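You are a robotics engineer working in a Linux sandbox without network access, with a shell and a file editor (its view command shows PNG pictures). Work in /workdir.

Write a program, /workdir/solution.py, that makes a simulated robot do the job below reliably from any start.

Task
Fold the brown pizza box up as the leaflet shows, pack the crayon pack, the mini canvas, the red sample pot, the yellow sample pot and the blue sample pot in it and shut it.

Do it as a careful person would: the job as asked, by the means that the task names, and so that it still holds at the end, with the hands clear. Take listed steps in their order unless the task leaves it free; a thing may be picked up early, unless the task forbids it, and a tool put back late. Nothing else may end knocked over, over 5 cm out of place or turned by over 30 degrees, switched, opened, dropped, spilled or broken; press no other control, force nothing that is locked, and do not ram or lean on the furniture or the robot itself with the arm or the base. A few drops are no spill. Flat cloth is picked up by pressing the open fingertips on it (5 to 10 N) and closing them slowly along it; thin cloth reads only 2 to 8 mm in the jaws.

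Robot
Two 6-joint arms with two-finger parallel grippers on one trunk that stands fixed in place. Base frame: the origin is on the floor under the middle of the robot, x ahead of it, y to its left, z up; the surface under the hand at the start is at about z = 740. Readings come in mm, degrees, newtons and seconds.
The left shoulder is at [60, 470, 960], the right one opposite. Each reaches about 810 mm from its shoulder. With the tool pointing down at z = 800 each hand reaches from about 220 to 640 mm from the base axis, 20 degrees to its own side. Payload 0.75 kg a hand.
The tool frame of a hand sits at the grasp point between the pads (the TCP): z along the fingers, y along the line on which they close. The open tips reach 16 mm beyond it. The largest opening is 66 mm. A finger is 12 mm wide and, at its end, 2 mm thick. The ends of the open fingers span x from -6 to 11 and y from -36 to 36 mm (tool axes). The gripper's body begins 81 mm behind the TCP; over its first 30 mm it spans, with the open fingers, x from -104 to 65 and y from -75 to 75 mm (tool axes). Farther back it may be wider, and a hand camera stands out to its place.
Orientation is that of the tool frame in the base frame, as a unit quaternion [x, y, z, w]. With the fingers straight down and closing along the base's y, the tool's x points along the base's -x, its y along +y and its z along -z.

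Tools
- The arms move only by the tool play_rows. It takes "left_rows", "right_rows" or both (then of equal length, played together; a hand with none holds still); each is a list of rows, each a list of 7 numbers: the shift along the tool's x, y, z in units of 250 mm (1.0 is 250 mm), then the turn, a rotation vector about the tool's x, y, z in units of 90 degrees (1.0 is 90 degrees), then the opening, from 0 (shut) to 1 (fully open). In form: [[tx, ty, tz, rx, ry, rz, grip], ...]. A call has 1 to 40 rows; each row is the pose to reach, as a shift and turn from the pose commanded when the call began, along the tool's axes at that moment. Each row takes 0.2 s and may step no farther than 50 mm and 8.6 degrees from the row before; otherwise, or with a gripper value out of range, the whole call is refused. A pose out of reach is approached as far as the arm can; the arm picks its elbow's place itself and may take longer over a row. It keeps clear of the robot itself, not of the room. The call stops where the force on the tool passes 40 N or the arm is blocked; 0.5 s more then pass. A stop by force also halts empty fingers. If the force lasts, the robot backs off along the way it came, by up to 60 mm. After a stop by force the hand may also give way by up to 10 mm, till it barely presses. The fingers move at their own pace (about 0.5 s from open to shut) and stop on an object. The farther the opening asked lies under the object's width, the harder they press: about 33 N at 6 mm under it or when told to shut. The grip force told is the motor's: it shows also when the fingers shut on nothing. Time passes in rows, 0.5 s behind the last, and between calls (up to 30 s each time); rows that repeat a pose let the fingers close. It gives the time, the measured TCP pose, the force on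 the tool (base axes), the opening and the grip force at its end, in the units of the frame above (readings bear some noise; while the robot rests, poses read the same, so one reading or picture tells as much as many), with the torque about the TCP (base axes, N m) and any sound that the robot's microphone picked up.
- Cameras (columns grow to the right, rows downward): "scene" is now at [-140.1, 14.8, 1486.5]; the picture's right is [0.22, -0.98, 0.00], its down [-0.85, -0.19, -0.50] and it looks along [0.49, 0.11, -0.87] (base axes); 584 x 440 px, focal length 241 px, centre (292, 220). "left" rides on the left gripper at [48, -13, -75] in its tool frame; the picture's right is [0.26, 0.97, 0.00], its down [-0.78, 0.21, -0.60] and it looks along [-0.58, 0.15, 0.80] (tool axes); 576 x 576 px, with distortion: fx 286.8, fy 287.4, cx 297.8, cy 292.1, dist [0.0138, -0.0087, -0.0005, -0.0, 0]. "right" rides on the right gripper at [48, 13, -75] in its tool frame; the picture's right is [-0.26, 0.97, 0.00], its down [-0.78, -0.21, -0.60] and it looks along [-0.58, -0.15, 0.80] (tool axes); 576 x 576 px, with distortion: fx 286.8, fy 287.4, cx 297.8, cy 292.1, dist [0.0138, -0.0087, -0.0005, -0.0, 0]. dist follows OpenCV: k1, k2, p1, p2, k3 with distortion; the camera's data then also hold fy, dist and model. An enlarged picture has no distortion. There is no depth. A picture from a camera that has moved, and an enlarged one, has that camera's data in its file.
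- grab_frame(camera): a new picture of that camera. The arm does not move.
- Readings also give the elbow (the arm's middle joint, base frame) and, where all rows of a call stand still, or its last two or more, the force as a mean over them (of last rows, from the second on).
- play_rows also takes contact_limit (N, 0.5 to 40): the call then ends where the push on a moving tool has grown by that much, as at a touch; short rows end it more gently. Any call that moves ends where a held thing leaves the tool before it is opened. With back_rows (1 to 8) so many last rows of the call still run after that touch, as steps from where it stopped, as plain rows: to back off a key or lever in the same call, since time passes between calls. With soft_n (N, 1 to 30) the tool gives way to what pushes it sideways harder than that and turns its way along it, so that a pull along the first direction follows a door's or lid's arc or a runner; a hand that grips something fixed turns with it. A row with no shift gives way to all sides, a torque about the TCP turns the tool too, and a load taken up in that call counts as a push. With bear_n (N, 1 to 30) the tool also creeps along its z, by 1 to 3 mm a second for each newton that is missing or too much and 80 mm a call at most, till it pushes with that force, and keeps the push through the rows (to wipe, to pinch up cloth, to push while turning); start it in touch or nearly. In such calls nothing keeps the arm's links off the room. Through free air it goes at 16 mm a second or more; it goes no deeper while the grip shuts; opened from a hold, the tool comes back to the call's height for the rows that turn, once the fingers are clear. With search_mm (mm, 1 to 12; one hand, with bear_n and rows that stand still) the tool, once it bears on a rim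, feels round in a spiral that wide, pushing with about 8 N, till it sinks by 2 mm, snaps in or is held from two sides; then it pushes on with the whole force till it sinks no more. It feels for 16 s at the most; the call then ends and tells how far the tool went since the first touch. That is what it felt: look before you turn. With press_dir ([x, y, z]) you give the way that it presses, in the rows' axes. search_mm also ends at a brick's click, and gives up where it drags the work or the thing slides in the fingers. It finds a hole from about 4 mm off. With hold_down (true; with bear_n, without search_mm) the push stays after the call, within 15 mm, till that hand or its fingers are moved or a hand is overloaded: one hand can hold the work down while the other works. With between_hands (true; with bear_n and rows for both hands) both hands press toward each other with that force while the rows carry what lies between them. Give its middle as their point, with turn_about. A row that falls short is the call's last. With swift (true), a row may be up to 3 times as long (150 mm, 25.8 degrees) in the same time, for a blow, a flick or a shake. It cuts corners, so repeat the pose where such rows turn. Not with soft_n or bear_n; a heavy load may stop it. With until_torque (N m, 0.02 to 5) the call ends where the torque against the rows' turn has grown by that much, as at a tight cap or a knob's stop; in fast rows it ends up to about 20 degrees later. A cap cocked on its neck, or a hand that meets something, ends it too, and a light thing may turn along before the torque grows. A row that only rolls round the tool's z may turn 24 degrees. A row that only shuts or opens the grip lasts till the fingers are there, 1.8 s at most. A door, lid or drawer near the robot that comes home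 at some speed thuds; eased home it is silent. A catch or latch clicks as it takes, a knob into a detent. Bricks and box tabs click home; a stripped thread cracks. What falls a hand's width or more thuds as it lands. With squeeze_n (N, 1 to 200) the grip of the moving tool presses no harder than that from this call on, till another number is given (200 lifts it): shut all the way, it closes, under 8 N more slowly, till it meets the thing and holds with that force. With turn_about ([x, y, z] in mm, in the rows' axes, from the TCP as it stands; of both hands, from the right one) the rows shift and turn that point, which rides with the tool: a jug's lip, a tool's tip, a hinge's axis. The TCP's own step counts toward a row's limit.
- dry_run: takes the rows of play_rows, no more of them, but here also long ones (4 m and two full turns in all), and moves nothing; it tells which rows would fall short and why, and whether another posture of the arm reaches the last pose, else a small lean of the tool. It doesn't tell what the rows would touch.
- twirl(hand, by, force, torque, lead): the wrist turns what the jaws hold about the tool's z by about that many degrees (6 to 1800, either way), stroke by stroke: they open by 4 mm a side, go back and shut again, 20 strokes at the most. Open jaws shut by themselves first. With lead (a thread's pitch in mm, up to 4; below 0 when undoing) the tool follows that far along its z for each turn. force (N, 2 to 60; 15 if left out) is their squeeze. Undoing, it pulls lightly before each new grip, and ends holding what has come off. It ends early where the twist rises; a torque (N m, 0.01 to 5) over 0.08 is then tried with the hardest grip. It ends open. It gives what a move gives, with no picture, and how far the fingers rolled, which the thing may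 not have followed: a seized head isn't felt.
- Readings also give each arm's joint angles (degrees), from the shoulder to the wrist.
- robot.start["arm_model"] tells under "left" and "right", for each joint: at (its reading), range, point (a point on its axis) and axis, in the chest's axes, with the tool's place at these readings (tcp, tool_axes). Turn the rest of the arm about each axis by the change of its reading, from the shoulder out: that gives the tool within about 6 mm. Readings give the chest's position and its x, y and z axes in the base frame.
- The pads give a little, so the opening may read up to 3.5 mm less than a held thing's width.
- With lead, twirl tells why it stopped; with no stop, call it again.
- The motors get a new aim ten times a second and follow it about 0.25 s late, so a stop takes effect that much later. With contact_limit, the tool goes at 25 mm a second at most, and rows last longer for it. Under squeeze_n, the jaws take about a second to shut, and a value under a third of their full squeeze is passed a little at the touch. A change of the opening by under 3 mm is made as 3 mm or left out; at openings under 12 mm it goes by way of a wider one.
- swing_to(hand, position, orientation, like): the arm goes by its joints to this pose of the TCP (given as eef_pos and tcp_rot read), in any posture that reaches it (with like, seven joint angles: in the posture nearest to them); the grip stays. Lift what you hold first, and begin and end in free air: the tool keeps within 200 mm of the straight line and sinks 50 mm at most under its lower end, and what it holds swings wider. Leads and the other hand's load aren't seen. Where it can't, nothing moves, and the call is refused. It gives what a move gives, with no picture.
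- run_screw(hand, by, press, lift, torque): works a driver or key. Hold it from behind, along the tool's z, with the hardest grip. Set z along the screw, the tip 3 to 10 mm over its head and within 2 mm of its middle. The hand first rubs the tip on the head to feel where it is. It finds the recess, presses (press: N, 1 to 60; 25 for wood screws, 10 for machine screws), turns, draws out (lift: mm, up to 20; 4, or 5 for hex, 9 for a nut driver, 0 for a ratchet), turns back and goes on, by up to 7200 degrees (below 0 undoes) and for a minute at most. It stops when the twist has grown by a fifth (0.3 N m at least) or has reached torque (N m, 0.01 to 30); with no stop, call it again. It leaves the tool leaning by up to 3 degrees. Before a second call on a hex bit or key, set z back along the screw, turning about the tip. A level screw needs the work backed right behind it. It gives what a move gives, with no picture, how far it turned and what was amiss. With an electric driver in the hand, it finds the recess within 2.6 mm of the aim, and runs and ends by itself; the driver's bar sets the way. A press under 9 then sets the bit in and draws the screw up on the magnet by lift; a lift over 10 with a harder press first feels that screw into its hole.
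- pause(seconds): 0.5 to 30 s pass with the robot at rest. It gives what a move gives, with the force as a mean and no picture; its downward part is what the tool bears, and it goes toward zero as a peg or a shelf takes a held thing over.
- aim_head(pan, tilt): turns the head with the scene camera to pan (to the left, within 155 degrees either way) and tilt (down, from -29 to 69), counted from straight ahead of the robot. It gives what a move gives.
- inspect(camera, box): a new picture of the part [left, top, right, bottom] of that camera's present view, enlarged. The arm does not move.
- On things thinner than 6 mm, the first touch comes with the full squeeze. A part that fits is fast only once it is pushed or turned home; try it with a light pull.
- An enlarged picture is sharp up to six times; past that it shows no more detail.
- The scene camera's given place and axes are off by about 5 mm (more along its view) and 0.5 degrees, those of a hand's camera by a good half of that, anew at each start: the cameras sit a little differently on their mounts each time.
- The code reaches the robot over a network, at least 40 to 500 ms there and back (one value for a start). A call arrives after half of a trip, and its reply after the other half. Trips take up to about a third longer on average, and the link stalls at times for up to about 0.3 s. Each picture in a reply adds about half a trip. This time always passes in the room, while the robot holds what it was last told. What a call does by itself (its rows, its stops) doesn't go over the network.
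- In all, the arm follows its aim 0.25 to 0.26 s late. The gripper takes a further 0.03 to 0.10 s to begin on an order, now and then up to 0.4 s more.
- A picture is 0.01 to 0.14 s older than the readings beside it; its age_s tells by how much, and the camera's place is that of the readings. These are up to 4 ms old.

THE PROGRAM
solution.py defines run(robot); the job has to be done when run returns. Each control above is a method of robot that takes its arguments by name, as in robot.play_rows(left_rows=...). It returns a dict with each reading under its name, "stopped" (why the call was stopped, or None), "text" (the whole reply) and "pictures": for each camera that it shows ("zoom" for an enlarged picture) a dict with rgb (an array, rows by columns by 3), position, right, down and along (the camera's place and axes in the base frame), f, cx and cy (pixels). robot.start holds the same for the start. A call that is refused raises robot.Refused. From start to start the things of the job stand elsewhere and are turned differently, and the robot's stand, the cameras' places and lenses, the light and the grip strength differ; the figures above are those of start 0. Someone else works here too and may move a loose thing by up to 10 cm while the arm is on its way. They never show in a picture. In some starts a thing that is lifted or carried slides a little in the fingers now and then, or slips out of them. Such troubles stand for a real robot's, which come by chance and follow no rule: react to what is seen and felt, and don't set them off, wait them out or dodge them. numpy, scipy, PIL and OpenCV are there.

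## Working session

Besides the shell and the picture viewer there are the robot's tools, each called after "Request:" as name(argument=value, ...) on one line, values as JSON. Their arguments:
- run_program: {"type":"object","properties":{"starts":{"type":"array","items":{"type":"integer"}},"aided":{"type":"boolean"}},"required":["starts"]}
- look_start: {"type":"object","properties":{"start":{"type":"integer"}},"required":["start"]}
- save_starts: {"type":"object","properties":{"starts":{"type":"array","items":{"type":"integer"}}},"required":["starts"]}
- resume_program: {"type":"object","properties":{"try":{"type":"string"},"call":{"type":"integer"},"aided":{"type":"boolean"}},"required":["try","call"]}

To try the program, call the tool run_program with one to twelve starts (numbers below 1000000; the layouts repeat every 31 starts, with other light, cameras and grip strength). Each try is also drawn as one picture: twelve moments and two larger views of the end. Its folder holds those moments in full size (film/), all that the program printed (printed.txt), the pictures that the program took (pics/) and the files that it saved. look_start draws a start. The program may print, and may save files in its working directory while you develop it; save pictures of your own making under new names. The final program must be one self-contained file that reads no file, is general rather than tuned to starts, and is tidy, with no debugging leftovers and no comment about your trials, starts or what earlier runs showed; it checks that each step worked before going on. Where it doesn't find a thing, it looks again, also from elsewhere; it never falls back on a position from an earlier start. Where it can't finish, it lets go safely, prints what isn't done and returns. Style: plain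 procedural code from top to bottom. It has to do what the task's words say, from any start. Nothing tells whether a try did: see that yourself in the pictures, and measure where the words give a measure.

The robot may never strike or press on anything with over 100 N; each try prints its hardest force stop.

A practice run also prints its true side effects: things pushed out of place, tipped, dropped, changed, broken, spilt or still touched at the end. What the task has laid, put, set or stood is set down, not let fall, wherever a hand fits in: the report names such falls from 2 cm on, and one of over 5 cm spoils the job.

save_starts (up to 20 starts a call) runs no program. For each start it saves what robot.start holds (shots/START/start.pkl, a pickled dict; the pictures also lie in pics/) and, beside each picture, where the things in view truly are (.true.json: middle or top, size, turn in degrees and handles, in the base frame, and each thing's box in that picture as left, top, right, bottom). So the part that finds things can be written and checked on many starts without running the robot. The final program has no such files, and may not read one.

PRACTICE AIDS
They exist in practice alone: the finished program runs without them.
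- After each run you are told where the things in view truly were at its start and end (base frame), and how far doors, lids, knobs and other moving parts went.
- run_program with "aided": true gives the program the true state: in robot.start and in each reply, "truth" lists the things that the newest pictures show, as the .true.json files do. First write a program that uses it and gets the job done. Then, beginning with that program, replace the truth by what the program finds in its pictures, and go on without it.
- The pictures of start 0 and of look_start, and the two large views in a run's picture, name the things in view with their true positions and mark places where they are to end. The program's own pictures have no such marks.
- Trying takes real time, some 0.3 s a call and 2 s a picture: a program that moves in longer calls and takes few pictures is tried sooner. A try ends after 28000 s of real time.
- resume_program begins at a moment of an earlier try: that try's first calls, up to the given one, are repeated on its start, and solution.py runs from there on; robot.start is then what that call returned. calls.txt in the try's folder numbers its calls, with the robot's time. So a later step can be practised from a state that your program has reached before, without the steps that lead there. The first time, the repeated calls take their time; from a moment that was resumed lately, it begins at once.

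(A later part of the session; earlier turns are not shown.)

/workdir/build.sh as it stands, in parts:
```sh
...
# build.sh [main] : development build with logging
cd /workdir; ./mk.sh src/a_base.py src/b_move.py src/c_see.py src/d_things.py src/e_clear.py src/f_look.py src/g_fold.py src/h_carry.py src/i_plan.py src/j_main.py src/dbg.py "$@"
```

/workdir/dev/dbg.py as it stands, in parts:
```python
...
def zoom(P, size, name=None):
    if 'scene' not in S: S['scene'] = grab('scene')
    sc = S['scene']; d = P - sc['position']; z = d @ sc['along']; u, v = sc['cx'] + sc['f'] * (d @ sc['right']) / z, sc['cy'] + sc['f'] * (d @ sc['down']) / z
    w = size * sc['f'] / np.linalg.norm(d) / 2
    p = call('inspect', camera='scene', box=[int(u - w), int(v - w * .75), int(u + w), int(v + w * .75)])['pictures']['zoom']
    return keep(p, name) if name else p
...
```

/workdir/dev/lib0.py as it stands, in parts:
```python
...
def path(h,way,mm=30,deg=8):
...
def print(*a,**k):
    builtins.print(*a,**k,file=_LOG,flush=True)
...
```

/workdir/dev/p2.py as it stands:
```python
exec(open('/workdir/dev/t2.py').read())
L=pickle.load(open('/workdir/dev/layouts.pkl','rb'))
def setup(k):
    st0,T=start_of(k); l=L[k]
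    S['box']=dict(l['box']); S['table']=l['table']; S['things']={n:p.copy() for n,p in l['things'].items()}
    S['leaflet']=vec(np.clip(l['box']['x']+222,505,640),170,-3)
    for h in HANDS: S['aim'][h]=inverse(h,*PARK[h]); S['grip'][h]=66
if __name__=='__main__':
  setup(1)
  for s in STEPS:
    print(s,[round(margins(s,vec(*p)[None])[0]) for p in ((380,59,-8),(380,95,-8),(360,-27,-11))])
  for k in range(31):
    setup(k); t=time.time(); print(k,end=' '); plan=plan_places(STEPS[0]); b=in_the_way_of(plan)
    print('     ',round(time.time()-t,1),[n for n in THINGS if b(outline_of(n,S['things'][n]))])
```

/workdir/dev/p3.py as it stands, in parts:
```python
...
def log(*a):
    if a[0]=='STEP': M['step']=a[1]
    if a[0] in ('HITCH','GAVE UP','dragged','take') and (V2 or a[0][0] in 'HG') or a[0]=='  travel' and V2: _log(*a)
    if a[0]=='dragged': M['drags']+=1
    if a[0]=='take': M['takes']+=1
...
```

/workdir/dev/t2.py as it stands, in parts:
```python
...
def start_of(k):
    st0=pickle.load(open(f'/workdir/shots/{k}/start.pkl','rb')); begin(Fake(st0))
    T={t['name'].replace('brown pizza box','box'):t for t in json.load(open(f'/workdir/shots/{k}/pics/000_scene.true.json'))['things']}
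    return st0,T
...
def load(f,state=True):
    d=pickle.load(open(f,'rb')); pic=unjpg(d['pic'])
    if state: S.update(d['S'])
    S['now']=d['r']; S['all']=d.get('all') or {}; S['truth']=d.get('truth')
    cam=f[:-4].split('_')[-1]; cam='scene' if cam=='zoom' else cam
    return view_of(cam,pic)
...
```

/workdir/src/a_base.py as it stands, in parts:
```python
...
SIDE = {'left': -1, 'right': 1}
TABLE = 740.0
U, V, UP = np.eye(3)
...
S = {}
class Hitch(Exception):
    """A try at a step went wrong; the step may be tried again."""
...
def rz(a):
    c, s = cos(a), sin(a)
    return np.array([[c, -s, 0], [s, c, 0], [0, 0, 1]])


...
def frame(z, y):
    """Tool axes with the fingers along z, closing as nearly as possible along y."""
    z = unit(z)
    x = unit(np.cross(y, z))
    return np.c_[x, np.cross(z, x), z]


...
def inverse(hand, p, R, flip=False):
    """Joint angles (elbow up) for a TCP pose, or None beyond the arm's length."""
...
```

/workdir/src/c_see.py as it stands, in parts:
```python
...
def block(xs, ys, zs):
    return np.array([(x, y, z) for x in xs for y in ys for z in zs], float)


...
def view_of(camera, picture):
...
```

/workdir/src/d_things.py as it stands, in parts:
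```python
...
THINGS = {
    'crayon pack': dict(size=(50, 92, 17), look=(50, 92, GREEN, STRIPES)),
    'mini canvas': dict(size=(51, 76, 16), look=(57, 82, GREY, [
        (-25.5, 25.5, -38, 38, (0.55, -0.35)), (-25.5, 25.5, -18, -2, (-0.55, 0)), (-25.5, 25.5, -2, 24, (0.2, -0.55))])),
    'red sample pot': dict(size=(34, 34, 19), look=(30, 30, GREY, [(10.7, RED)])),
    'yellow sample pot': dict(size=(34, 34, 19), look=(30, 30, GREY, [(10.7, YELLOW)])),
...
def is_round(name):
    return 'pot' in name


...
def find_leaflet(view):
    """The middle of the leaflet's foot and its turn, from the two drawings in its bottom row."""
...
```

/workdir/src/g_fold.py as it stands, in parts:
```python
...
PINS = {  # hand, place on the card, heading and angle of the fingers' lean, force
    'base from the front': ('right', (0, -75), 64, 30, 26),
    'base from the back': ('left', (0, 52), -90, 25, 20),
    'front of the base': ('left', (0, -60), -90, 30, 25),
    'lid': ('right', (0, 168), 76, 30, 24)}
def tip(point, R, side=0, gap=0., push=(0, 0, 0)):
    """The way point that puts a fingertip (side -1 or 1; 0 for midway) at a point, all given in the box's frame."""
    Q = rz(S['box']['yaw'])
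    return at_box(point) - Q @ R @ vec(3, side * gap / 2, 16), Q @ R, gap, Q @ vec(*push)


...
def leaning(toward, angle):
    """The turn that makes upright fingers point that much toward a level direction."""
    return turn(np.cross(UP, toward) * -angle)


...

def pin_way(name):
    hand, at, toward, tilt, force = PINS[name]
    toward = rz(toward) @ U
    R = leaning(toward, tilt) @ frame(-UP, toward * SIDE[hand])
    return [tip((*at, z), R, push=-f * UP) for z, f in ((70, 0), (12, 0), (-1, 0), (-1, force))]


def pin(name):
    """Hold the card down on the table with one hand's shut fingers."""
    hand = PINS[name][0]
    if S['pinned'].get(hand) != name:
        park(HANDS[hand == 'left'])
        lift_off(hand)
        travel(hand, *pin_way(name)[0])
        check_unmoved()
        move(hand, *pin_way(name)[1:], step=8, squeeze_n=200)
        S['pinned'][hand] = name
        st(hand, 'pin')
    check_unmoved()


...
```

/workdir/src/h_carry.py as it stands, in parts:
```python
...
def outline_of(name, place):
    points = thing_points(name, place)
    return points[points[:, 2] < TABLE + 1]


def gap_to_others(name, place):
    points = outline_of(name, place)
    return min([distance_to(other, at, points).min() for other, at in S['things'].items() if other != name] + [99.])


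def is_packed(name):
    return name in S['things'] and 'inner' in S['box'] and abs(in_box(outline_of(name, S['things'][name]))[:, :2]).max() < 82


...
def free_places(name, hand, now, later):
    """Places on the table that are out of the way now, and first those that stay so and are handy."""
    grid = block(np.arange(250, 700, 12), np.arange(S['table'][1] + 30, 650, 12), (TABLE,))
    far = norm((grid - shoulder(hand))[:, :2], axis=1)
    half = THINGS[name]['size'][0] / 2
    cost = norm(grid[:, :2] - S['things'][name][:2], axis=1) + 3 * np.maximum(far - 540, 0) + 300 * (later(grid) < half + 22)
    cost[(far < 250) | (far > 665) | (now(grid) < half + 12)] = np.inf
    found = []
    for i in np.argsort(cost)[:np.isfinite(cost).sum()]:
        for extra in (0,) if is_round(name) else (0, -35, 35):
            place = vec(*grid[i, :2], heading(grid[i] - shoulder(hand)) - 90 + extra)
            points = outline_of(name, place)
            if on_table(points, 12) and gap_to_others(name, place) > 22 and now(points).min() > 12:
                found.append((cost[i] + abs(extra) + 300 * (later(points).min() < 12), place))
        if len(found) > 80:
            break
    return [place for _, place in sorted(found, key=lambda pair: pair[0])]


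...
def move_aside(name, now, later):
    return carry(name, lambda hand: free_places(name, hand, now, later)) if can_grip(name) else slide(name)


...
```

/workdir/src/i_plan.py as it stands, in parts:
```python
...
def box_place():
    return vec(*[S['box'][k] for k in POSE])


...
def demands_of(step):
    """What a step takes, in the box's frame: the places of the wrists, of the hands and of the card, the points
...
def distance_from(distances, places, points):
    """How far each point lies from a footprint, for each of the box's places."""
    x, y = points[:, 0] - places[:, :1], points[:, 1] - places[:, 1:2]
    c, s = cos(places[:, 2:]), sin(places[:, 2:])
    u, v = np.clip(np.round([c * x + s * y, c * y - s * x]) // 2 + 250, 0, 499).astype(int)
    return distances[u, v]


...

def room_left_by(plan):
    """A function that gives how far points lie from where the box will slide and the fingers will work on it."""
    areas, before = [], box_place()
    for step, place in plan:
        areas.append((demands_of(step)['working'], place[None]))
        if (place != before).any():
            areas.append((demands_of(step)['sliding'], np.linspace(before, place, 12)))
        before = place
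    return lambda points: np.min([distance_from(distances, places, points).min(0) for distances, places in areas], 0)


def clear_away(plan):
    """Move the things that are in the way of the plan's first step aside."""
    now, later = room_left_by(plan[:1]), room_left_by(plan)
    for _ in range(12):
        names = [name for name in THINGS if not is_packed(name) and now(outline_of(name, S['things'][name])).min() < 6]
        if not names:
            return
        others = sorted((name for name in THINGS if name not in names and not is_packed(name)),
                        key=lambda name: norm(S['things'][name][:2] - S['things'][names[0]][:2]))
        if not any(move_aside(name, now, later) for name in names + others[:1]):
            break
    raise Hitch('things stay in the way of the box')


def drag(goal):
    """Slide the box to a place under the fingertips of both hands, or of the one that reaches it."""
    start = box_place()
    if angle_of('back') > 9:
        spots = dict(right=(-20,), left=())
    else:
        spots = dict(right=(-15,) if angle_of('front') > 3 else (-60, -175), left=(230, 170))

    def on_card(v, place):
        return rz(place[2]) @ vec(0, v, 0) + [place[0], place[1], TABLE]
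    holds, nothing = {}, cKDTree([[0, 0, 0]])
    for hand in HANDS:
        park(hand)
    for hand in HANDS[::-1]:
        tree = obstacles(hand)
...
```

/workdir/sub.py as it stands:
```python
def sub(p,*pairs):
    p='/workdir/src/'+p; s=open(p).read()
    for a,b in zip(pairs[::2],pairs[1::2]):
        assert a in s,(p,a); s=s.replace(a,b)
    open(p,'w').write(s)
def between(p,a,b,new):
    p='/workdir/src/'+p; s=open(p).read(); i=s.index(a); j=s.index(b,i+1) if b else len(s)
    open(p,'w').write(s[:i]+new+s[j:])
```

```bash
cd /workdir; sed -i "s/^    if a\[0\]=='STEP': M\['step'\]=a\[1\]/&\n    if a[0]=='HITCH' and 'tb' in ARGS: traceback.print_exc(); print(S['things'],S['box']); sys.exit()/" dev/p3.py; python3 dev/p3.py 11 v tb 2>&1 | cut -c1-300 | grep -v "^    \|\^"; python3 dev/p3.py 12 v tb 2>&1 | cut -c1-400 | grep -v "^    \|\^";  python3 dev/p3.py 28 v tb 2>&1 | cut -c1-400 | grep -v "^    \|\^"
```

```text
Traceback (most recent call last):
  File "<string>", line 1947, in insist
  File "<string>", line 1245, in fold
  File "<string>", line 1174, in pin
  File "<string>", line 300, in move
  File "<string>", line 227, in trace
x.Hitch: the right arm cannot follow its way
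take red sample pot right height 0.0 width 34 tilt 0.0 to [250.0 -240.0 -39.6]
{'crayon pack': array([ 667., -168.,   68.]), 'mini canvas': array([ 333., -280.,  -79.]), 'yellow sample pot': array([ 517., -102.,   90.]), 'blue sample pot': array([ 465., -207.,  -10.]), 'red sample pot': array([ 250. , -240. ,  -39.6])} {'x': 300.0, 'y': 1.0, 'yaw': -10.0}
Traceback (most recent call last):
  File "<string>", line 1947, in insist
  File "<string>", line 1928, in pack_one
x.Hitch: the mini canvas cannot be gripped
take crayon pack right height 0.0 width 50 tilt 0.0 to [430.0 -156.0 -49.7]
dragged (right left) [358.0 145.0 -6.0] [375.0 115.0 -8.0] [375.0 115.0 -8.0]
take mini canvas right height 0.0 width 51 tilt 0.0 to [274.0 -168.0 -70.3]
dragged (left) [375.0 115.0 -8.0] [315.0 -25.0 -12.0] [315.0 -25.0 -8.0]
dragged (right left) [315.0 -25.0 -8.0] [320.0 -30.0 -12.0] [320.0 -30.0 -12.0]
take red sample pot right height 0.0 width 34 tilt 0.0 to [362.1 -81.9 78.0]
take yellow sample pot right height 0.0 width 34 tilt 24.0 to [374.5 -33.4 78.0]
take blue sample pot right height 0.0 width 34 tilt 44.0 to [359.7 12.7 78.0]
  travel right 0 0 17 need 4.9 got 7.9
take crayon pack right height -0.0 width 50 tilt 0.0 to [286.1 -59.6 78.0]
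{'mini canvas': array([ 274. , -168. ,  -70.3]), 'red sample pot': array([362.1, -81.9,  78. ]), 'yellow sample pot': array([374.5, -33.4,  78. ]), 'blue sample pot': array([359.7,  12.7,  78. ]), 'crayon pack': array([286.1, -59.6,  78. ])} {'x': np.float64(320.0), 'y': np.float64(-30.0), 'yaw': np.float64(-12.0), 'far side': 90.0, 'near side': 90.0, 'far back ear': 88.0, 'near back ear': 88.0, '
Traceback (most recent call last):
  File "<string>", line 1947, in insist
  File "<string>", line 1928, in pack_one
x.Hitch: the yellow sample pot cannot be gripped
take crayon pack left height 0.0 width 50 tilt 34.0 to [562.0 34.0 -131.0]
take mini canvas left height 0.0 width 51 tilt 0.0 to [622.0 430.0 -94.1]
take red sample pot right height 0.0 width 34 tilt 24.0 to [514.0 -50.0 -47.2]
dragged (left) [434.0 345.0 17.0] [380.0 200.0 -12.0] [380.0 200.0 17.0]
take crayon pack left height 0.0 width 50 tilt 34.0 to [598.0 526.0 -119.1]
dragged (right left) [380.0 200.0 17.0] [380.0 200.0 -12.0] [380.0 200.0 -12.0]
take blue sample pot right height -0.0 width 34 tilt 34.0 to [514.0 10.0 -43.4]
dragged (right left) [380.0 200.0 -12.0] [370.0 110.0 -8.0] [370.0 110.0 -8.0]
dragged (left) [370.0 110.0 -8.0] [310.0 -15.0 -12.0] [310.0 -15.0 -8.0]
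dragged (right left) [310.0 -15.0 -8.0] [310.0 -15.0 -12.0] [310.0 -15.0 -12.0]
dragged (right left) [310.0 -15.0 -12.0] [305.0 30.0 -8.0] [305.0 30.0 -8.0]
take crayon pack left height -0.0 width 50 tilt 0.0 to [273.3 -1.9 82.0]
  travel left 90 0 28 need 19.7 got 22.7
take mini canvas left height 0.0 width 51 tilt 0.0 to [276.6 72.4 82.0]
  travel left 220 80 27 need 15.6 got 18.6
take red sample pot right height 0.0 width 34 tilt 12.0 to [347.5 -12.3 82.0]
take blue sample pot right height 0.0 width 34 tilt 34.0 to [342.2 79.3 82.0]
{'yellow sample pot': array([637., 148., 134.]), 'crayon pack': array([273.3,  -1.9,  82. ]), 'mini canvas': array([276.6,  72.4,  82. ]), 'red sample pot': array([347.5, -12.3,  82. ]), 'blue sample pot': array([342.2,  79.3,  82. ])} {'x': np.float64(305.0), 'y': np.float64(30.0), 'yaw': np.float64(-8.0), 'far side': 90.0, 'near side': 90.0, 'far back ear': 88.0, 'near back ear': 88.0, 'far fron
```

```bash
cd /workdir; cat > dev/p5.py <<'EOF'
__name__='x'
exec(open('/workdir/dev/p2.py').read())
setup(11)
for w in pin_way('base from the front'): print(inverse('right',*w[:2]))
setup(1)
for n in PINS: print(n,inverse(PINS[n][0],*pin_way(n)[-1][:2]))
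for k in (16,26,28):
    f=sorted(glob.glob(f'/workdir/runs/070_start{k}/v*zoom.pkl'))
    start_of(k); S['box']=L[k]['box']
    for g in f[1:3]:
        d=pickle.load(open(g,'rb')); S['now']=d['r'] if 'left_eef_pos' in d['r'] else S['now']; v=view_of('scene',d['pic']); print(k,find_leaflet(v))
EOF
python3 dev/p5.py
```

```text
[ 61.7  18.9 120.3 -19.4  11.6 115.7]
[ 61.7  28.2 120.6 -70.8   4.1 167.4]
[  61.7   30.5  120.4  -99.7    3.9 -163.6]
[  61.7   30.5  120.4  -99.7    3.9 -163.6]
base from the front [55.3 40.6 97.2  1.7 12.1 87.8]
base from the back [38.2 38.7 99.  38.9 35.6 -0.6]
front of the base [47.8 47.4 82.7 40.  36.6  9.9]
lid None
leaflet 0.66
16 [500.4  66.1  -2.5]
leaflet 0.52
16 None
leaflet 0.35
26 None
leaflet 0.57
26 None
leaflet 0.8
28 [623.8 420.9   0. ]
leaflet 0.32
28 None
```

```bash
cd /workdir; sed -i "s/505,640),170,-3)/500,640),l['box']['y']+45,-1)/" dev/p2.py; python3 - <<'EOF'
import sys; sys.path.insert(0,'/workdir')
from sub import *
between('g_fold.py','def pin_way','def pin(','''def pin_way(name):
    """The way down to a pin, with the lean turned aside where the wrist would otherwise come straight."""
    hand, at, toward, tilt, force = PINS[name]
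    for aside in (0, 14, 28, 42):
        way = rz(toward + aside * SIDE[hand]) @ U
        R = leaning(way, tilt) @ frame(-UP, way * SIDE[hand])
        points = [tip((*at, z), R, push=-f * UP) for z, f in ((70, 0), (12, 0), (-1, 0), (-1, force))]
        if all(q is None or q[4] > 10 for q in (inverse(hand, *point[:2]) for point in points)):
            break
    return points


''')
between('i_plan.py','def room_left_by','def drag(goal)','''def room_left_by(plan):
    """A function that gives how far points lie from where the box will slide and the fingers will work on it.
    Points for the fingers that are to take a thing count only against the box as it will stand for packing."""
    areas, before = [], box_place()
    for step, place in plan:
        areas.append((demands_of(step)['working'], place[None]))
        if (place != before).any():
            areas.append((demands_of(step)['sliding'], np.linspace(before, place, 12)))
        before = place

    def room(points, fingers=None):
        result = np.min([distance_from(distances, places, points).min(0) for distances, places in areas], 0)
        if fingers is not None:
            result = np.minimum(result, distance_from(demands_of('pack')['sliding'], before[None], fingers).min() + 6)
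        return result
    return room


def clear_away(plan):
    """Move the things that are in the way of the plan's first step aside."""
    now, later = room_left_by(plan[:1]), room_left_by(plan)
    last_move = (plan[0][1] != box_place()).any() and all((place == plan[0][1]).all() for _, place in plan)
    hemmed_in = [name for name, at in S['things'].items() if last_move and not is_packed(name)
                 and later(outline_of(name, at), fingers_at(name, at)).min() <= 6]
    for _ in range(12):
        names = [name for name in THINGS if not is_packed(name) and now(outline_of(name, S['things'][name])).min() < 6]
        hemmed_in = [name for name in hemmed_in if name not in names]
        if not names:
            for name in hemmed_in:
                move_aside(name, now, later)
            return
        others = sorted((name for name in THINGS if name not in names and not is_packed(name)),
                        key=lambda name: norm(S['things'][name][:2] - S['things'][names[0]][:2]))
        if not any(move_aside(name, now, later) for name in names + others[:1]):
            break
    raise Hitch('things stay in the way of the box')


''')
sub('h_carry.py',"300 * (later(points).min() < 12), place))","300 * (later(points, fingers_at(name, place)).min() < 12), place))",
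"def gap_to_others(name, place):",'''def fingers_at(name, place):
    """The room that the fingers take beside a thing, up to the height of the box's walls."""
    width = 10 if is_round(name) else THINGS[name]['size'][0] / 2
    return block((-width - 24, width + 24), (-22, 0, 22), (0,)) @ rz(place[2]).T + [place[0], place[1], TABLE]


def gap_to_others(name, place):''')
EOF
./build.sh; (python3 dev/p3.py $(seq 0 2 30) > /tmp/a.txt 2>&1 &  python3 dev/p3.py $(seq 1 2 29) > /tmp/b.txt 2>&1; wait); cat /tmp/a.txt /tmp/b.txt | uniq | grep -v "^Not\|^GAVE" | cut -c1-250 | sed 's/cpu.*min//' | tr '\n' ';'
```

```text
Still running in the background as job /tmp/bash_jobs.1000/f3d3194e3eab (pid 8889).
```

```bash
cat /tmp/bash_jobs.1000/f3d3194e3eab/stdout
```

```text
0  17.0 drags 2 takes 9 {};2  17.4 drags 1 takes 9 {('pack', 'right', 'slide'): array([-5., 39., 14.])};4  14.3 drags 1 takes 5 {};6  18.6 drags 4 takes 8 {};8  15.6 drags 2 takes 7 {};10  15.8 drags 2 takes 6 {};12  18.6 drags 3 takes 9 {};14  15.8 drags 1 takes 7 {};16  16.7 drags 3 takes 6 {};18  17.2 drags 2 takes 9 {};20  15.7 drags 2 takes 6 {};HITCH far front ear things stay in the way of the box;22  31.6 drags 1 takes 62 {};24  18.0 drags 4 takes 7 {};26  18.5 drags 4 takes 7 {};28  22.4 drags 6 takes 13 {};30  17.4 drags 2 takes 8 {};1  14.3 drags 1 takes 5 {};HITCH far wing things stay in the way of the box;3  34.1 drags 1 takes 61 {};HITCH pack the crayon pack cannot be gripped;5  14.9 drags 2 takes 6 {};HITCH far wing things stay in the way of the box;7  33.5 drags 1 takes 62 {};9  16.5 drags 2 takes 8 {};HITCH far front ear things stay in the way of the box;11  29.4 drags 1 takes 61 {};HITCH far wing things stay in the way of the box;13  35.1 drags 2 takes 63 {};15  16.3 drags 2 takes 7 {};17  16.1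 drags 2 takes 7 {};19  15.6 drags 2 takes 6 {};21  16.5 drags 2 takes 8 {};23  17.0 drags 2 takes 7 {};25  17.3 drags 4 takes 7 {};27  14.8 drags 2 takes 5 {};29  16.5 drags 2 takes 7 {};
```

Request:
run_program(starts=[1,4,15,8], aided=true)

```text
start 1: the program crashed; ended at 217 s after 95 calls; force stops 0; side effects: kit box is still touched; picture: runs/074_start1/film.png
truly, at the start (base frame, mm): brown pizza box middle [380.0, 59.0, 741.0], turned -8.0 degrees; crayon pack middle [418.0, -220.0, 748.0], turned -6.0 degrees; brown pizza box inside top [380.0, 60.0, 742.0], turned -8.0 degrees; mini canvas middle [317.0, -277.0, 748.0], turned -21.0 degrees; red sample pot middle [566.0, -125.0, 749.0], turned -114.0 degrees; yellow sample pot middle [537.0, -236.0, 749.0], turned -144.0 degrees; blue sample pot middle [608.0, -263.0, 749.0], turned -45.0 degrees; brown pizza box front wall middle [362.0, -61.0, 741.0], turned to -0.0 degrees (shut 90.0, open 0.0); brown pizza box left side middle [264.0, 76.0, 741.0], turned to -0.0 degrees (shut 90.0, open 0.0); brown pizza box wall top middle [358.0, -89.0, 741.0], turned to -0.0 degrees (shut 90.0, open 0.0); brown pizza box left front ear middle [246.0, -44.0, 741.0], turned to -0.0 degrees (shut 90.0, open 0.0); brown pizza box right side middle [495.0, 42.0, 741.0], turned to 0.0 degrees (shut 90.0, open 0.0); brown pizza box inner wall middle [354.0, -116.0, 741.0], turned to -0.0 degrees (shut 90.0, open 0.0); brown pizza box back wall middle [397.0, 178.0, 741.0], turned to -0.0 degrees (shut 90.0, open 0.0); brown pizza box right front ear middle [477.0, -78.0, 741.0], turned to -0.0 degrees (shut 90.0, open 0.0); brown pizza box left back ear middle [282.0, 195.0, 741.0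], turned to 0.0 degrees (shut 90.0, open 0.0)
truly, at the end (base frame, mm): brown pizza box middle [368.0, 61.0, 741.0], turned -3.0 degrees; crayon pack middle [418.0, -220.0, 748.0], turned -6.0 degrees; brown pizza box inside top [368.0, 63.0, 742.0], turned -3.0 degrees; mini canvas middle [317.0, -277.0, 748.0], turned -21.0 degrees; red sample pot middle [566.0, -125.0, 749.0], turned -114.0 degrees; yellow sample pot middle [537.0, -236.0, 749.0], turned -144.0 degrees; blue sample pot middle [608.0, -263.0, 749.0], turned -45.0 degrees; brown pizza box front wall middle [361.0, -59.0, 741.0], turned to 0.0 degrees (shut 90.0, open 0.0); brown pizza box wall top middle [359.0, -87.0, 741.0], turned to -0.0 degrees (shut 90.0, open 0.0); brown pizza box inner wall middle [357.0, -115.0, 741.0], turned to -0.0 degrees (shut 90.0, open 0.0); brown pizza box right front ear middle [458.0, -65.0, 766.0], turned to -8.5 degrees (shut 90.0, open 0.0); brown pizza box right side middle [461.0, 56.0, 767.0], turned to 85.8 degrees (shut 90.0, open 0.0); brown pizza box left front ear middle [244.0, -53.0, 741.0], turned to 0.0 degrees (shut 90.0, open 0.0); brown pizza box right back ear middle [472.0, 175.0, 766.0], turned to -8.4 degrees (shut 90.0, open 0.0); brown pizza box left side middle [251.0, 69.0, 741.0], turned to 0.0 degrees (shut 90.0, open 0.0); brown pizza box back wall middle [375.0, 182.0, 741.0], turned to 0.0 degrees (shut 90.0, open 0.0)
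truly, parts that move: brown pizza box front wall turns from 90 (shut) to 0 (open) degrees: -0 at the start, -0 to -0 on the way, 0 at the end; brown pizza box left side turns from 90 (shut) to 0 (open) degrees: -0 at the start, -0 to -0 on the way, 0 at the end; brown pizza box wall top turns from 90 (shut) to 0 (open) degrees: -0 at the start, -0 to -0 on the way, -0 at the end; brown pizza box left front ear turns from 90 (shut) to 0 (open) degrees: -0 at the start, -0 to -0 on the way, 0 at the end; brown pizza box right side turns from 90 (shut) to 0 (open) degrees: 0 at the start, 0 to 148.1 on the way, 85.8 at the end; brown pizza box inner wall turns from 90 (shut) to 0 (open) degrees: -0 at the start, -0 to -0 on the way, -0 at the end; brown pizza box back wall turns from 90 (shut) to 0 (open) degrees: -0 at the start, -0 to -0 on the way, 0 at the end; brown pizza box right front ear turns from 90 (shut) to 0 (open) degrees: -0 at the start, -24.5 to 0.1 on the way, -8.5 at the end
Traceback (most recent call last):
  File "solution.py", line 2000, in run
    insist(name, 'the %s does not stand' % name, fold, name)
    ~~~~~~^^^^^^^^^^^^^^^^^^^^^^^^^^^^^^^^^^^^^^^^^^^^^^^^^^
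  File "solution.py", line 1969, in insist
    make_room(step)
    ~~~~~~~~~^^^^^^
  File "solution.py", line 1934, in make_room
    refresh_things()
    ~~~~~~~~~~~~~~^^
  File "solution.py", line 1573, in refresh_things
    view = enlarge([vec(*S['things'][name][:2], TABLE) for name in names], 130)
  File "solution.py", line 670, in enlarge
    reply = call('inspect', camera='scene', box=[int(round(a)) for a in (*low, *(low + span))])
  File "solution.py", line 166, in call
    hook(name, reply)
    ~~~~^^^^^^^^^^^^^
  File "solution.py", line 2048, in hook
    err = {h[0]: np.r_[(pose(h)[0] - aim(h)[0]) @ rz(S.get('box', {}).get('yaw', 0)), norm(r[h + '_ft_force'])] for h in HANDS} if name != 'play_rows' else ''
                                                                                           ~^^^^^^^^^^^^^^^^^
KeyError: 'left_ft_force'

start 4: the program crashed; ended at 226 s after 86 calls; force stops 0; side effects: kit box is still touched; kit box lid is still touched; picture: runs/074_start4/film.png
truly, at the start (base frame, mm): brown pizza box middle [376.0, 114.0, 741.0], turned -10.0 degrees; crayon pack middle [544.0, -188.0, 748.0], turned -71.0 degrees; brown pizza box inside top [376.0, 115.0, 742.0], turned -10.0 degrees; mini canvas middle [254.0, -206.0, 748.0], turned 119.0 degrees; red sample pot middle [398.0, -209.0, 749.0], turned 78.0 degrees; yellow sample pot middle [680.0, -183.0, 749.0], turned 135.0 degrees; blue sample pot middle [554.0, -91.0, 749.0], turned -137.0 degrees; brown pizza box front wall middle [356.0, -5.0, 741.0], turned to -0.0 degrees (shut 90.0, open 0.0); brown pizza box wall top middle [351.0, -33.0, 741.0], turned to -0.0 degrees (shut 90.0, open 0.0); brown pizza box inner wall middle [346.0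, -61.0, 741.0], turned to -0.0 degrees (shut 90.0, open 0.0); brown pizza box left front ear middle [241.0, 13.0, 741.0], turned to -0.0 degrees (shut 90.0, open 0.0); brown pizza box left side middle [260.0, 133.0, 741.0], turned to 0.0 degrees (shut 90.0, open 0.0); brown pizza box right front ear middle [471.0, -25.0, 741.0], turned to -0.0 degrees (shut 90.0, open 0.0); brown pizza box right side middle [491.0, 95.0, 741.0], turned to 0.0 degrees (shut 90.0, open 0.0); brown pizza box back wall middle [396.0, 233.0, 741.0], turned to -0.0 degrees (shut 90.0, open 0.0); brown pizza box left back ear middle [280.0, 251.0, 741.0], turned to 0.0 degrees (shut 90.0, open 0.0)
truly, at the end (base frame, mm): brown pizza box middle [385.0, 81.0, 741.0], turned -6.0 degrees; crayon pack middle [544.0, -188.0, 748.0], turned -71.0 degrees; brown pizza box inside top [385.0, 83.0, 742.0], turned -6.0 degrees; mini canvas middle [254.0, -206.0, 748.0], turned 119.0 degrees; red sample pot middle [398.0, -209.0, 749.0], turned 78.0 degrees; yellow sample pot middle [680.0, -183.0, 749.0], turned 135.0 degrees; brown pizza box lid middle [409.0, 318.0, 741.0], turned to 0.0 degrees (shut 90.0, open 0.0); brown pizza box front wall middle [373.0, -39.0, 741.0], turned to 0.0 degrees (shut 90.0, open 0.0); brown pizza box wall top middle [370.0, -67.0, 741.0], turned to -0.0 degrees (shut 90.0, open 0.0); brown pizza box right front ear middle [469.0, -49.0, 766.0], turned to -7.1 degrees (shut 90.0, open 0.0); brown pizza box back wall middle [397.0, 202.0, 741.0], turned to -0.0 degrees (shut 90.0, open 0.0); brown pizza box right side middle [478.0, 72.0, 767.0], turned to 85.4 degrees (shut 90.0, open 0.0); brown pizza box left lid wing middle [302.0, 333.0, 741.0], turned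 to 0.3 degrees (shut 90.0, open 0.0); brown pizza box right lid wing middle [517.0, 311.0, 741.0], turned to 0.5 degrees (shut 90.0, open 0.0); brown pizza box inner wall middle [367.0, -95.0, 741.0], turned to -0.0 degrees (shut 90.0, open 0.0); brown pizza box lid flap middle [421.0, 430.0, 741.0], turned to 0.3 degrees (shut 90.0, open 0.0)
truly, parts that move: brown pizza box front wall turns from 90 (shut) to 0 (open) degrees: -0 at the start, -0 to -0 on the way, 0 at the end; brown pizza box wall top turns from 90 (shut) to 0 (open) degrees: -0 at the start, -0 to -0 on the way, -0 at the end; brown pizza box inner wall turns from 90 (shut) to 0 (open) degrees: -0 at the start, -0 to -0 on the way, -0 at the end; brown pizza box left front ear turns from 90 (shut) to 0 (open) degrees: -0 at the start, -0 to -0 on the way, 0 at the end; brown pizza box left side turns from 90 (shut) to 0 (open) degrees: 0 at the start, 0 to 0 on the way, 0 at the end; brown pizza box right front ear turns from 90 (shut) to 0 (open) degrees: -0 at the start, -22.2 to 0.1 on the way, -7.1 at the end; brown pizza box right side turns from 90 (shut) to 0 (open) degrees: 0 at the start, 0 to 147.4 on the way, 85.4 at the end; brown pizza box back wall turns from 90 (shut) to 0 (open) degrees: -0 at the start, -0 to 0.1 on the way, -0 at the end
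Traceback (most recent call last):
  File "solution.py", line 2000, in run
    insist(name, 'the %s does not stand' % name, fold, name)
    ~~~~~~^^^^^^^^^^^^^^^^^^^^^^^^^^^^^^^^^^^^^^^^^^^^^^^^^^
  File "solution.py", line 1969, in insist
    make_room(step)
    ~~~~~~~~~^^^^^^
  File "solution.py", line 1939, in make_room
    drag(plan[0][1])
    ~~~~^^^^^^^^^^^^
  File "solution.py", line 1923, in drag
    observe()
    ~~~~~~~^^
  File "solution.py", line 1073, in observe
    views = [enlarge(np.concatenate(card_shapes(before)), 25 + 60 * attempt)] + ([grab(hand)] if hand else [])
             ~~~~~~~^^^^^^^^^^^^^^^^^^^^^^^^^^^^^^^^^^^^^^^^^^^^^^^^^^^^^^^^
  File "solution.py", line 670, in enlarge
    reply = call('inspect', camera='scene', box=[int(round(a)) for a in (*low, *(low + span))])
  File "solution.py", line 166, in call
    hook(name, reply)
    ~~~~^^^^^^^^^^^^^
  File "solution.py", line 2048, in hook
    err = {h[0]: np.r_[(pose(h)[0] - aim(h)[0]) @ rz(S.get('box', {}).get('yaw', 0)), norm(r[h + '_ft_force'])] for h in HANDS} if name != 'play_rows' else ''
                                                                                           ~^^^^^^^^^^^^^^^^^
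KeyError: 'left_ft_force'

start 15: the program ran to its end; ended at 944 s after 383 calls; force stops 5, the hardest at 40 N; side effects: none; picture: runs/074_start15/film.png
truly, at the start (base frame, mm): brown pizza box middle [365.0, 155.0, 741.0], turned 22.0 degrees; crayon pack middle [576.0, -143.0, 748.0], turned 129.0 degrees; brown pizza box inside top [364.0, 157.0, 742.0], turned 22.0 degrees; mini canvas middle [443.0, -193.0, 748.0], turned 126.0 degrees; red sample pot middle [389.0, -282.0, 749.0], turned -45.0 degrees; yellow sample pot middle [623.0, -243.0, 749.0], turned 155.0 degrees; blue sample pot middle [326.0, -141.0, 749.0], turned -154.0 degrees; brown pizza box front wall middle [410.0, 44.0, 741.0], turned to -0.0 degrees (shut 90.0, open 0.0); brown pizza box left front ear middle [302.0, -1.0, 741.0], turned to -0.0 degrees (shut 90.0, open 0.0); brown pizza box left side middle [256.0, 111.0, 741.0], turned to 0.0 degrees (shut 90.0, open 0.0); brown pizza box wall top middle [421.0, 17.0, 741.0], turned to -0.0 degrees (shut 90.0, open 0.0); brown pizza box inner wall middle [432.0, -9.0, 741.0], turned to -0.0 degrees (shut 90.0, open 0.0); brown pizza box right front ear middle [519.0, 87.0, 741.0], turned to -0.0 degrees (shut 90.0, open 0.0); brown pizza box right side middle [473.0, 200.0, 741.0], turned to -0.0 degrees (shut 90.0, open 0.0); brown pizza box back wall middle [319.0, 267.0, 741.0], turned to -0.0 degrees (shut 90.0, open 0.0); brown pizza box left back ear middle [212.0, 223.0, 741.0], turned to 0.0 degrees (shut 90.0, open 0.0)
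truly, at the end (base frame, mm): brown pizza box middle [347.0, -67.0, 741.0], turned -9.0 degrees; crayon pack middle [576.0, -143.0, 748.0], turned 129.0 degrees; brown pizza box inside top [347.0, -66.0, 742.0], turned -9.0 degrees; mini canvas middle [505.0, -265.0, 748.0], turned 114.0 degrees; red sample pot middle [418.0, -301.0, 749.0], turned -45.0 degrees; yellow sample pot middle [623.0, -243.0, 749.0], turned 155.0 degrees; blue sample pot middle [275.0, -288.0, 749.0], turned -153.0 degrees; brown pizza box right back ear middle [438.0, 31.0, 770.0], turned to 48.0 degrees (shut 90.0, open 0.0); brown pizza box front wall middle [329.0, -186.0, 741.0], turned to 0.4 degrees (shut 90.0, open 0.0); brown pizza box back wall middle [365.0, 52.0, 741.0], turned to -0.0 degrees (shut 90.0, open 0.0); brown pizza box right front ear middle [427.0, -202.0, 766.0], turned to -9.6 degrees (shut 90.0, open 0.0); brown pizza box wall top middle [324.0, -214.0, 741.0], turned to -0.0 degrees (shut 90.0, open 0.0); brown pizza box left front ear middle [233.0, -172.0, 766.0], turned to -6.6 degrees (shut 90.0, open 0.0); brown pizza box right side middle [441.0, -82.0, 767.0], turned to 80.5 degrees (shut 90.0, open 0.0); brown pizza box left side middle [255.0, -53.0, 767.0], turned to 85.3 degrees (shut 90.0, open 0.0); brown pizza box inner wall middle [320.0, -242.0, 742.0], turned to -0.0 degrees (shut 90.0, open 0.0)
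truly, parts that move: brown pizza box front wall turns from 90 (shut) to 0 (open) degrees: -0 at the start, -0 to 0.5 on the way, 0.4 at the end; brown pizza box left front ear turns from 90 (shut) to 0 (open) degrees: -0 at the start, -21.2 to 0.2 on the way, -6.6 at the end; brown pizza box left side turns from 90 (shut) to 0 (open) degrees: 0 at the start, 0 to 146.9 on the way, 85.3 at the end; brown pizza box wall top turns from 90 (shut) to 0 (open) degrees: -0 at the start, -0 to -0 on the way, -0 at the end; brown pizza box inner wall turns from 90 (shut) to 0 (open) degrees: -0 at the start, -0 to -0 on the way, -0 at the end; brown pizza box right front ear turns from 90 (shut) to 0 (open) degrees: -0 at the start, -26.7 to 0.1 on the way, -9.6 at the end; brown pizza box right side turns from 90 (shut) to 0 (open) degrees: -0 at the start, -0 to 148.9 on the way, 80.5 at the end; brown pizza box back wall turns from 90 (shut) to 0 (open) degrees: -0 at the start, -0.5 to 0.1 on the way, -0 at the end
Not done: the far back ear is not folded in

start 8: the program crashed; ended at 369 s after 184 calls; force stops 0; side effects: kit box is still touched; picture: runs/074_start8/film.png
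truly, at the start (base frame, mm): brown pizza box middle [457.0, 23.0, 741.0], turned 2.0 degrees; crayon pack middle [439.0, -214.0, 748.0], turned -81.0 degrees; brown pizza box inside top [457.0, 24.0, 742.0], turned 2.0 degrees; mini canvas middle [305.0, -258.0, 748.0], turned -26.0 degrees; red sample pot middle [602.0, -188.0, 749.0], turned -29.0 degrees; yellow sample pot middle [395.0, -309.0, 749.0], turned 169.0 degrees; blue sample pot middle [328.0, -157.0, 749.0], turned 162.0 degrees; brown pizza box left side middle [340.0, 19.0, 741.0], turned to 0.0 degrees (shut 90.0, open 0.0); brown pizza box left back ear middle [337.0, 139.0, 741.0], turned to 0.0 degrees (shut 90.0, open 0.0); brown pizza box back wall middle [453.0, 143.0, 741.0], turned to -0.0 degrees (shut 90.0, open 0.0); brown pizza box left front ear middle [343.0, -102.0, 741.0], turned to -0.0 degrees (shut 90.0, open 0.0); brown pizza box front wall middle [460.0, -98.0, 741.0], turned to -0.0 degrees (shut 90.0, open 0.0); brown pizza box wall top middle [461.0, -126.0, 741.0], turned to -0.0 degrees (shut 90.0, open 0.0); brown pizza box left lid wing middle [342.0, 261.0, 741.0], turned to 0.0 degrees (shut 90.0, open 0.0); brown pizza box right side middle [574.0, 26.0, 741.0], turned to 0.0 degrees (shut 90.0, open 0.0); brown pizza box lid middle [450.0, 260.0, 741.0], turned to 0.0 degrees (shut 90.0, open 0.0)
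truly, at the end (base frame, mm): brown pizza box middle [422.0, 71.0, 741.0], turned -8.0 degrees; crayon pack middle [455.0, -241.0, 748.0], turned -60.0 degrees; brown pizza box inside top [422.0, 72.0, 742.0], turned -8.0 degrees; mini canvas middle [305.0, -258.0, 748.0], turned -26.0 degrees; red sample pot middle [602.0, -188.0, 749.0], turned -29.0 degrees; yellow sample pot middle [395.0, -309.0, 749.0], turned 169.0 degrees; blue sample pot middle [277.0, -166.0, 749.0], turned 167.0 degrees; brown pizza box front wall middle [405.0, -49.0, 741.0], turned to 0.0 degrees (shut 90.0, open 0.0); brown pizza box wall top middle [402.0, -77.0, 741.0], turned to -0.0 degrees (shut 90.0, open 0.0); brown pizza box inner wall middle [398.0, -105.0, 741.0], turned to -0.0 degrees (shut 90.0, open 0.0); brown pizza box right front ear middle [499.0, -63.0, 766.0], turned to -2.3 degrees (shut 90.0, open 0.0); brown pizza box left front ear middle [290.0, -34.0, 741.0], turned to 0.1 degrees (shut 90.0, open 0.0); brown pizza box right side middle [515.0, 58.0, 767.0], turned to 84.1 degrees (shut 90.0, open 0.0); brown pizza box left side middle [306.0, 86.0, 741.0], turned to 0.0 degrees (shut 90.0, open 0.0); brown pizza box left back ear middle [322.0, 205.0, 741.0], turned to 0.3 degrees (shut 90.0, open 0.0); brown pizza box back wall middle [438.0, 190.0, 741.0], turned to 0.0 degrees (shut 90.0, open 0.0)
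truly, parts that move: brown pizza box left side turns from 90 (shut) to 0 (open) degrees: 0 at the start, 0 to 0.2 on the way, 0 at the end; brown pizza box left back ear turns from 90 (shut) to 0 (open) degrees: 0 at the start, 0 to 0.3 on the way, 0.3 at the end; brown pizza box back wall turns from 90 (shut) to 0 (open) degrees: -0 at the start, -0 to -0 on the way, 0 at the end; brown pizza box left front ear turns from 90 (shut) to 0 (open) degrees: -0 at the start, -0 to 0.1 on the way, 0.1 at the end; brown pizza box front wall turns from 90 (shut) to 0 (open) degrees: -0 at the start, -0 to -0 on the way, 0 at the end; brown pizza box wall top turns from 90 (shut) to 0 (open) degrees: -0 at the start, -0 to -0 on the way, -0 at the end; brown pizza box left lid wing turns from 90 (shut) to 0 (open) degrees: 0 at the start, 0 to 0.3 on the way, 0.3 at the end; brown pizza box right side turns from 90 (shut) to 0 (open) degrees: 0 at the start, 0 to 145.4 on the way, 84.1 at the end
Traceback (most recent call last):
  File "solution.py", line 2000, in run
    insist(name, 'the %s does not stand' % name, fold, name)
    ~~~~~~^^^^^^^^^^^^^^^^^^^^^^^^^^^^^^^^^^^^^^^^^^^^^^^^^^
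  File "solution.py", line 1971, in insist
    if action(*args):
       ~~~~~~^^^^^^^
  File "solution.py", line 1250, in fold
    pin(holder)
    ~~~^^^^^^^^
  File "solution.py", line 1182, in pin
    check_unmoved()
    ~~~~~~~~~~~~~^^
  File "solution.py", line 1155, in check_unmoved
    if observe() > 12:
       ~~~~~~~^^
  File "solution.py", line 1073, in observe
    views = [enlarge(np.concatenate(card_shapes(before)), 25 + 60 * attempt)] + ([grab(hand)] if hand else [])
             ~~~~~~~^^^^^^^^^^^^^^^^^^^^^^^^^^^^^^^^^^^^^^^^^^^^^^^^^^^^^^^^
  File "solution.py", line 670, in enlarge
    reply = call('inspect', camera='scene', box=[int(round(a)) for a in (*low, *(low + span))])
  File "solution.py", line 166, in call
    hook(name, reply)
    ~~~~^^^^^^^^^^^^^
  File "solution.py", line 2048, in hook
    err = {h[0]: np.r_[(pose(h)[0] - aim(h)[0]) @ rz(S.get('box', {}).get('yaw', 0)), norm(r[h + '_ft_force'])] for h in HANDS} if name != 'play_rows' else ''
                                                                                           ~^^^^^^^^^^^^^^^^^
KeyError: 'left_ft_force'
```

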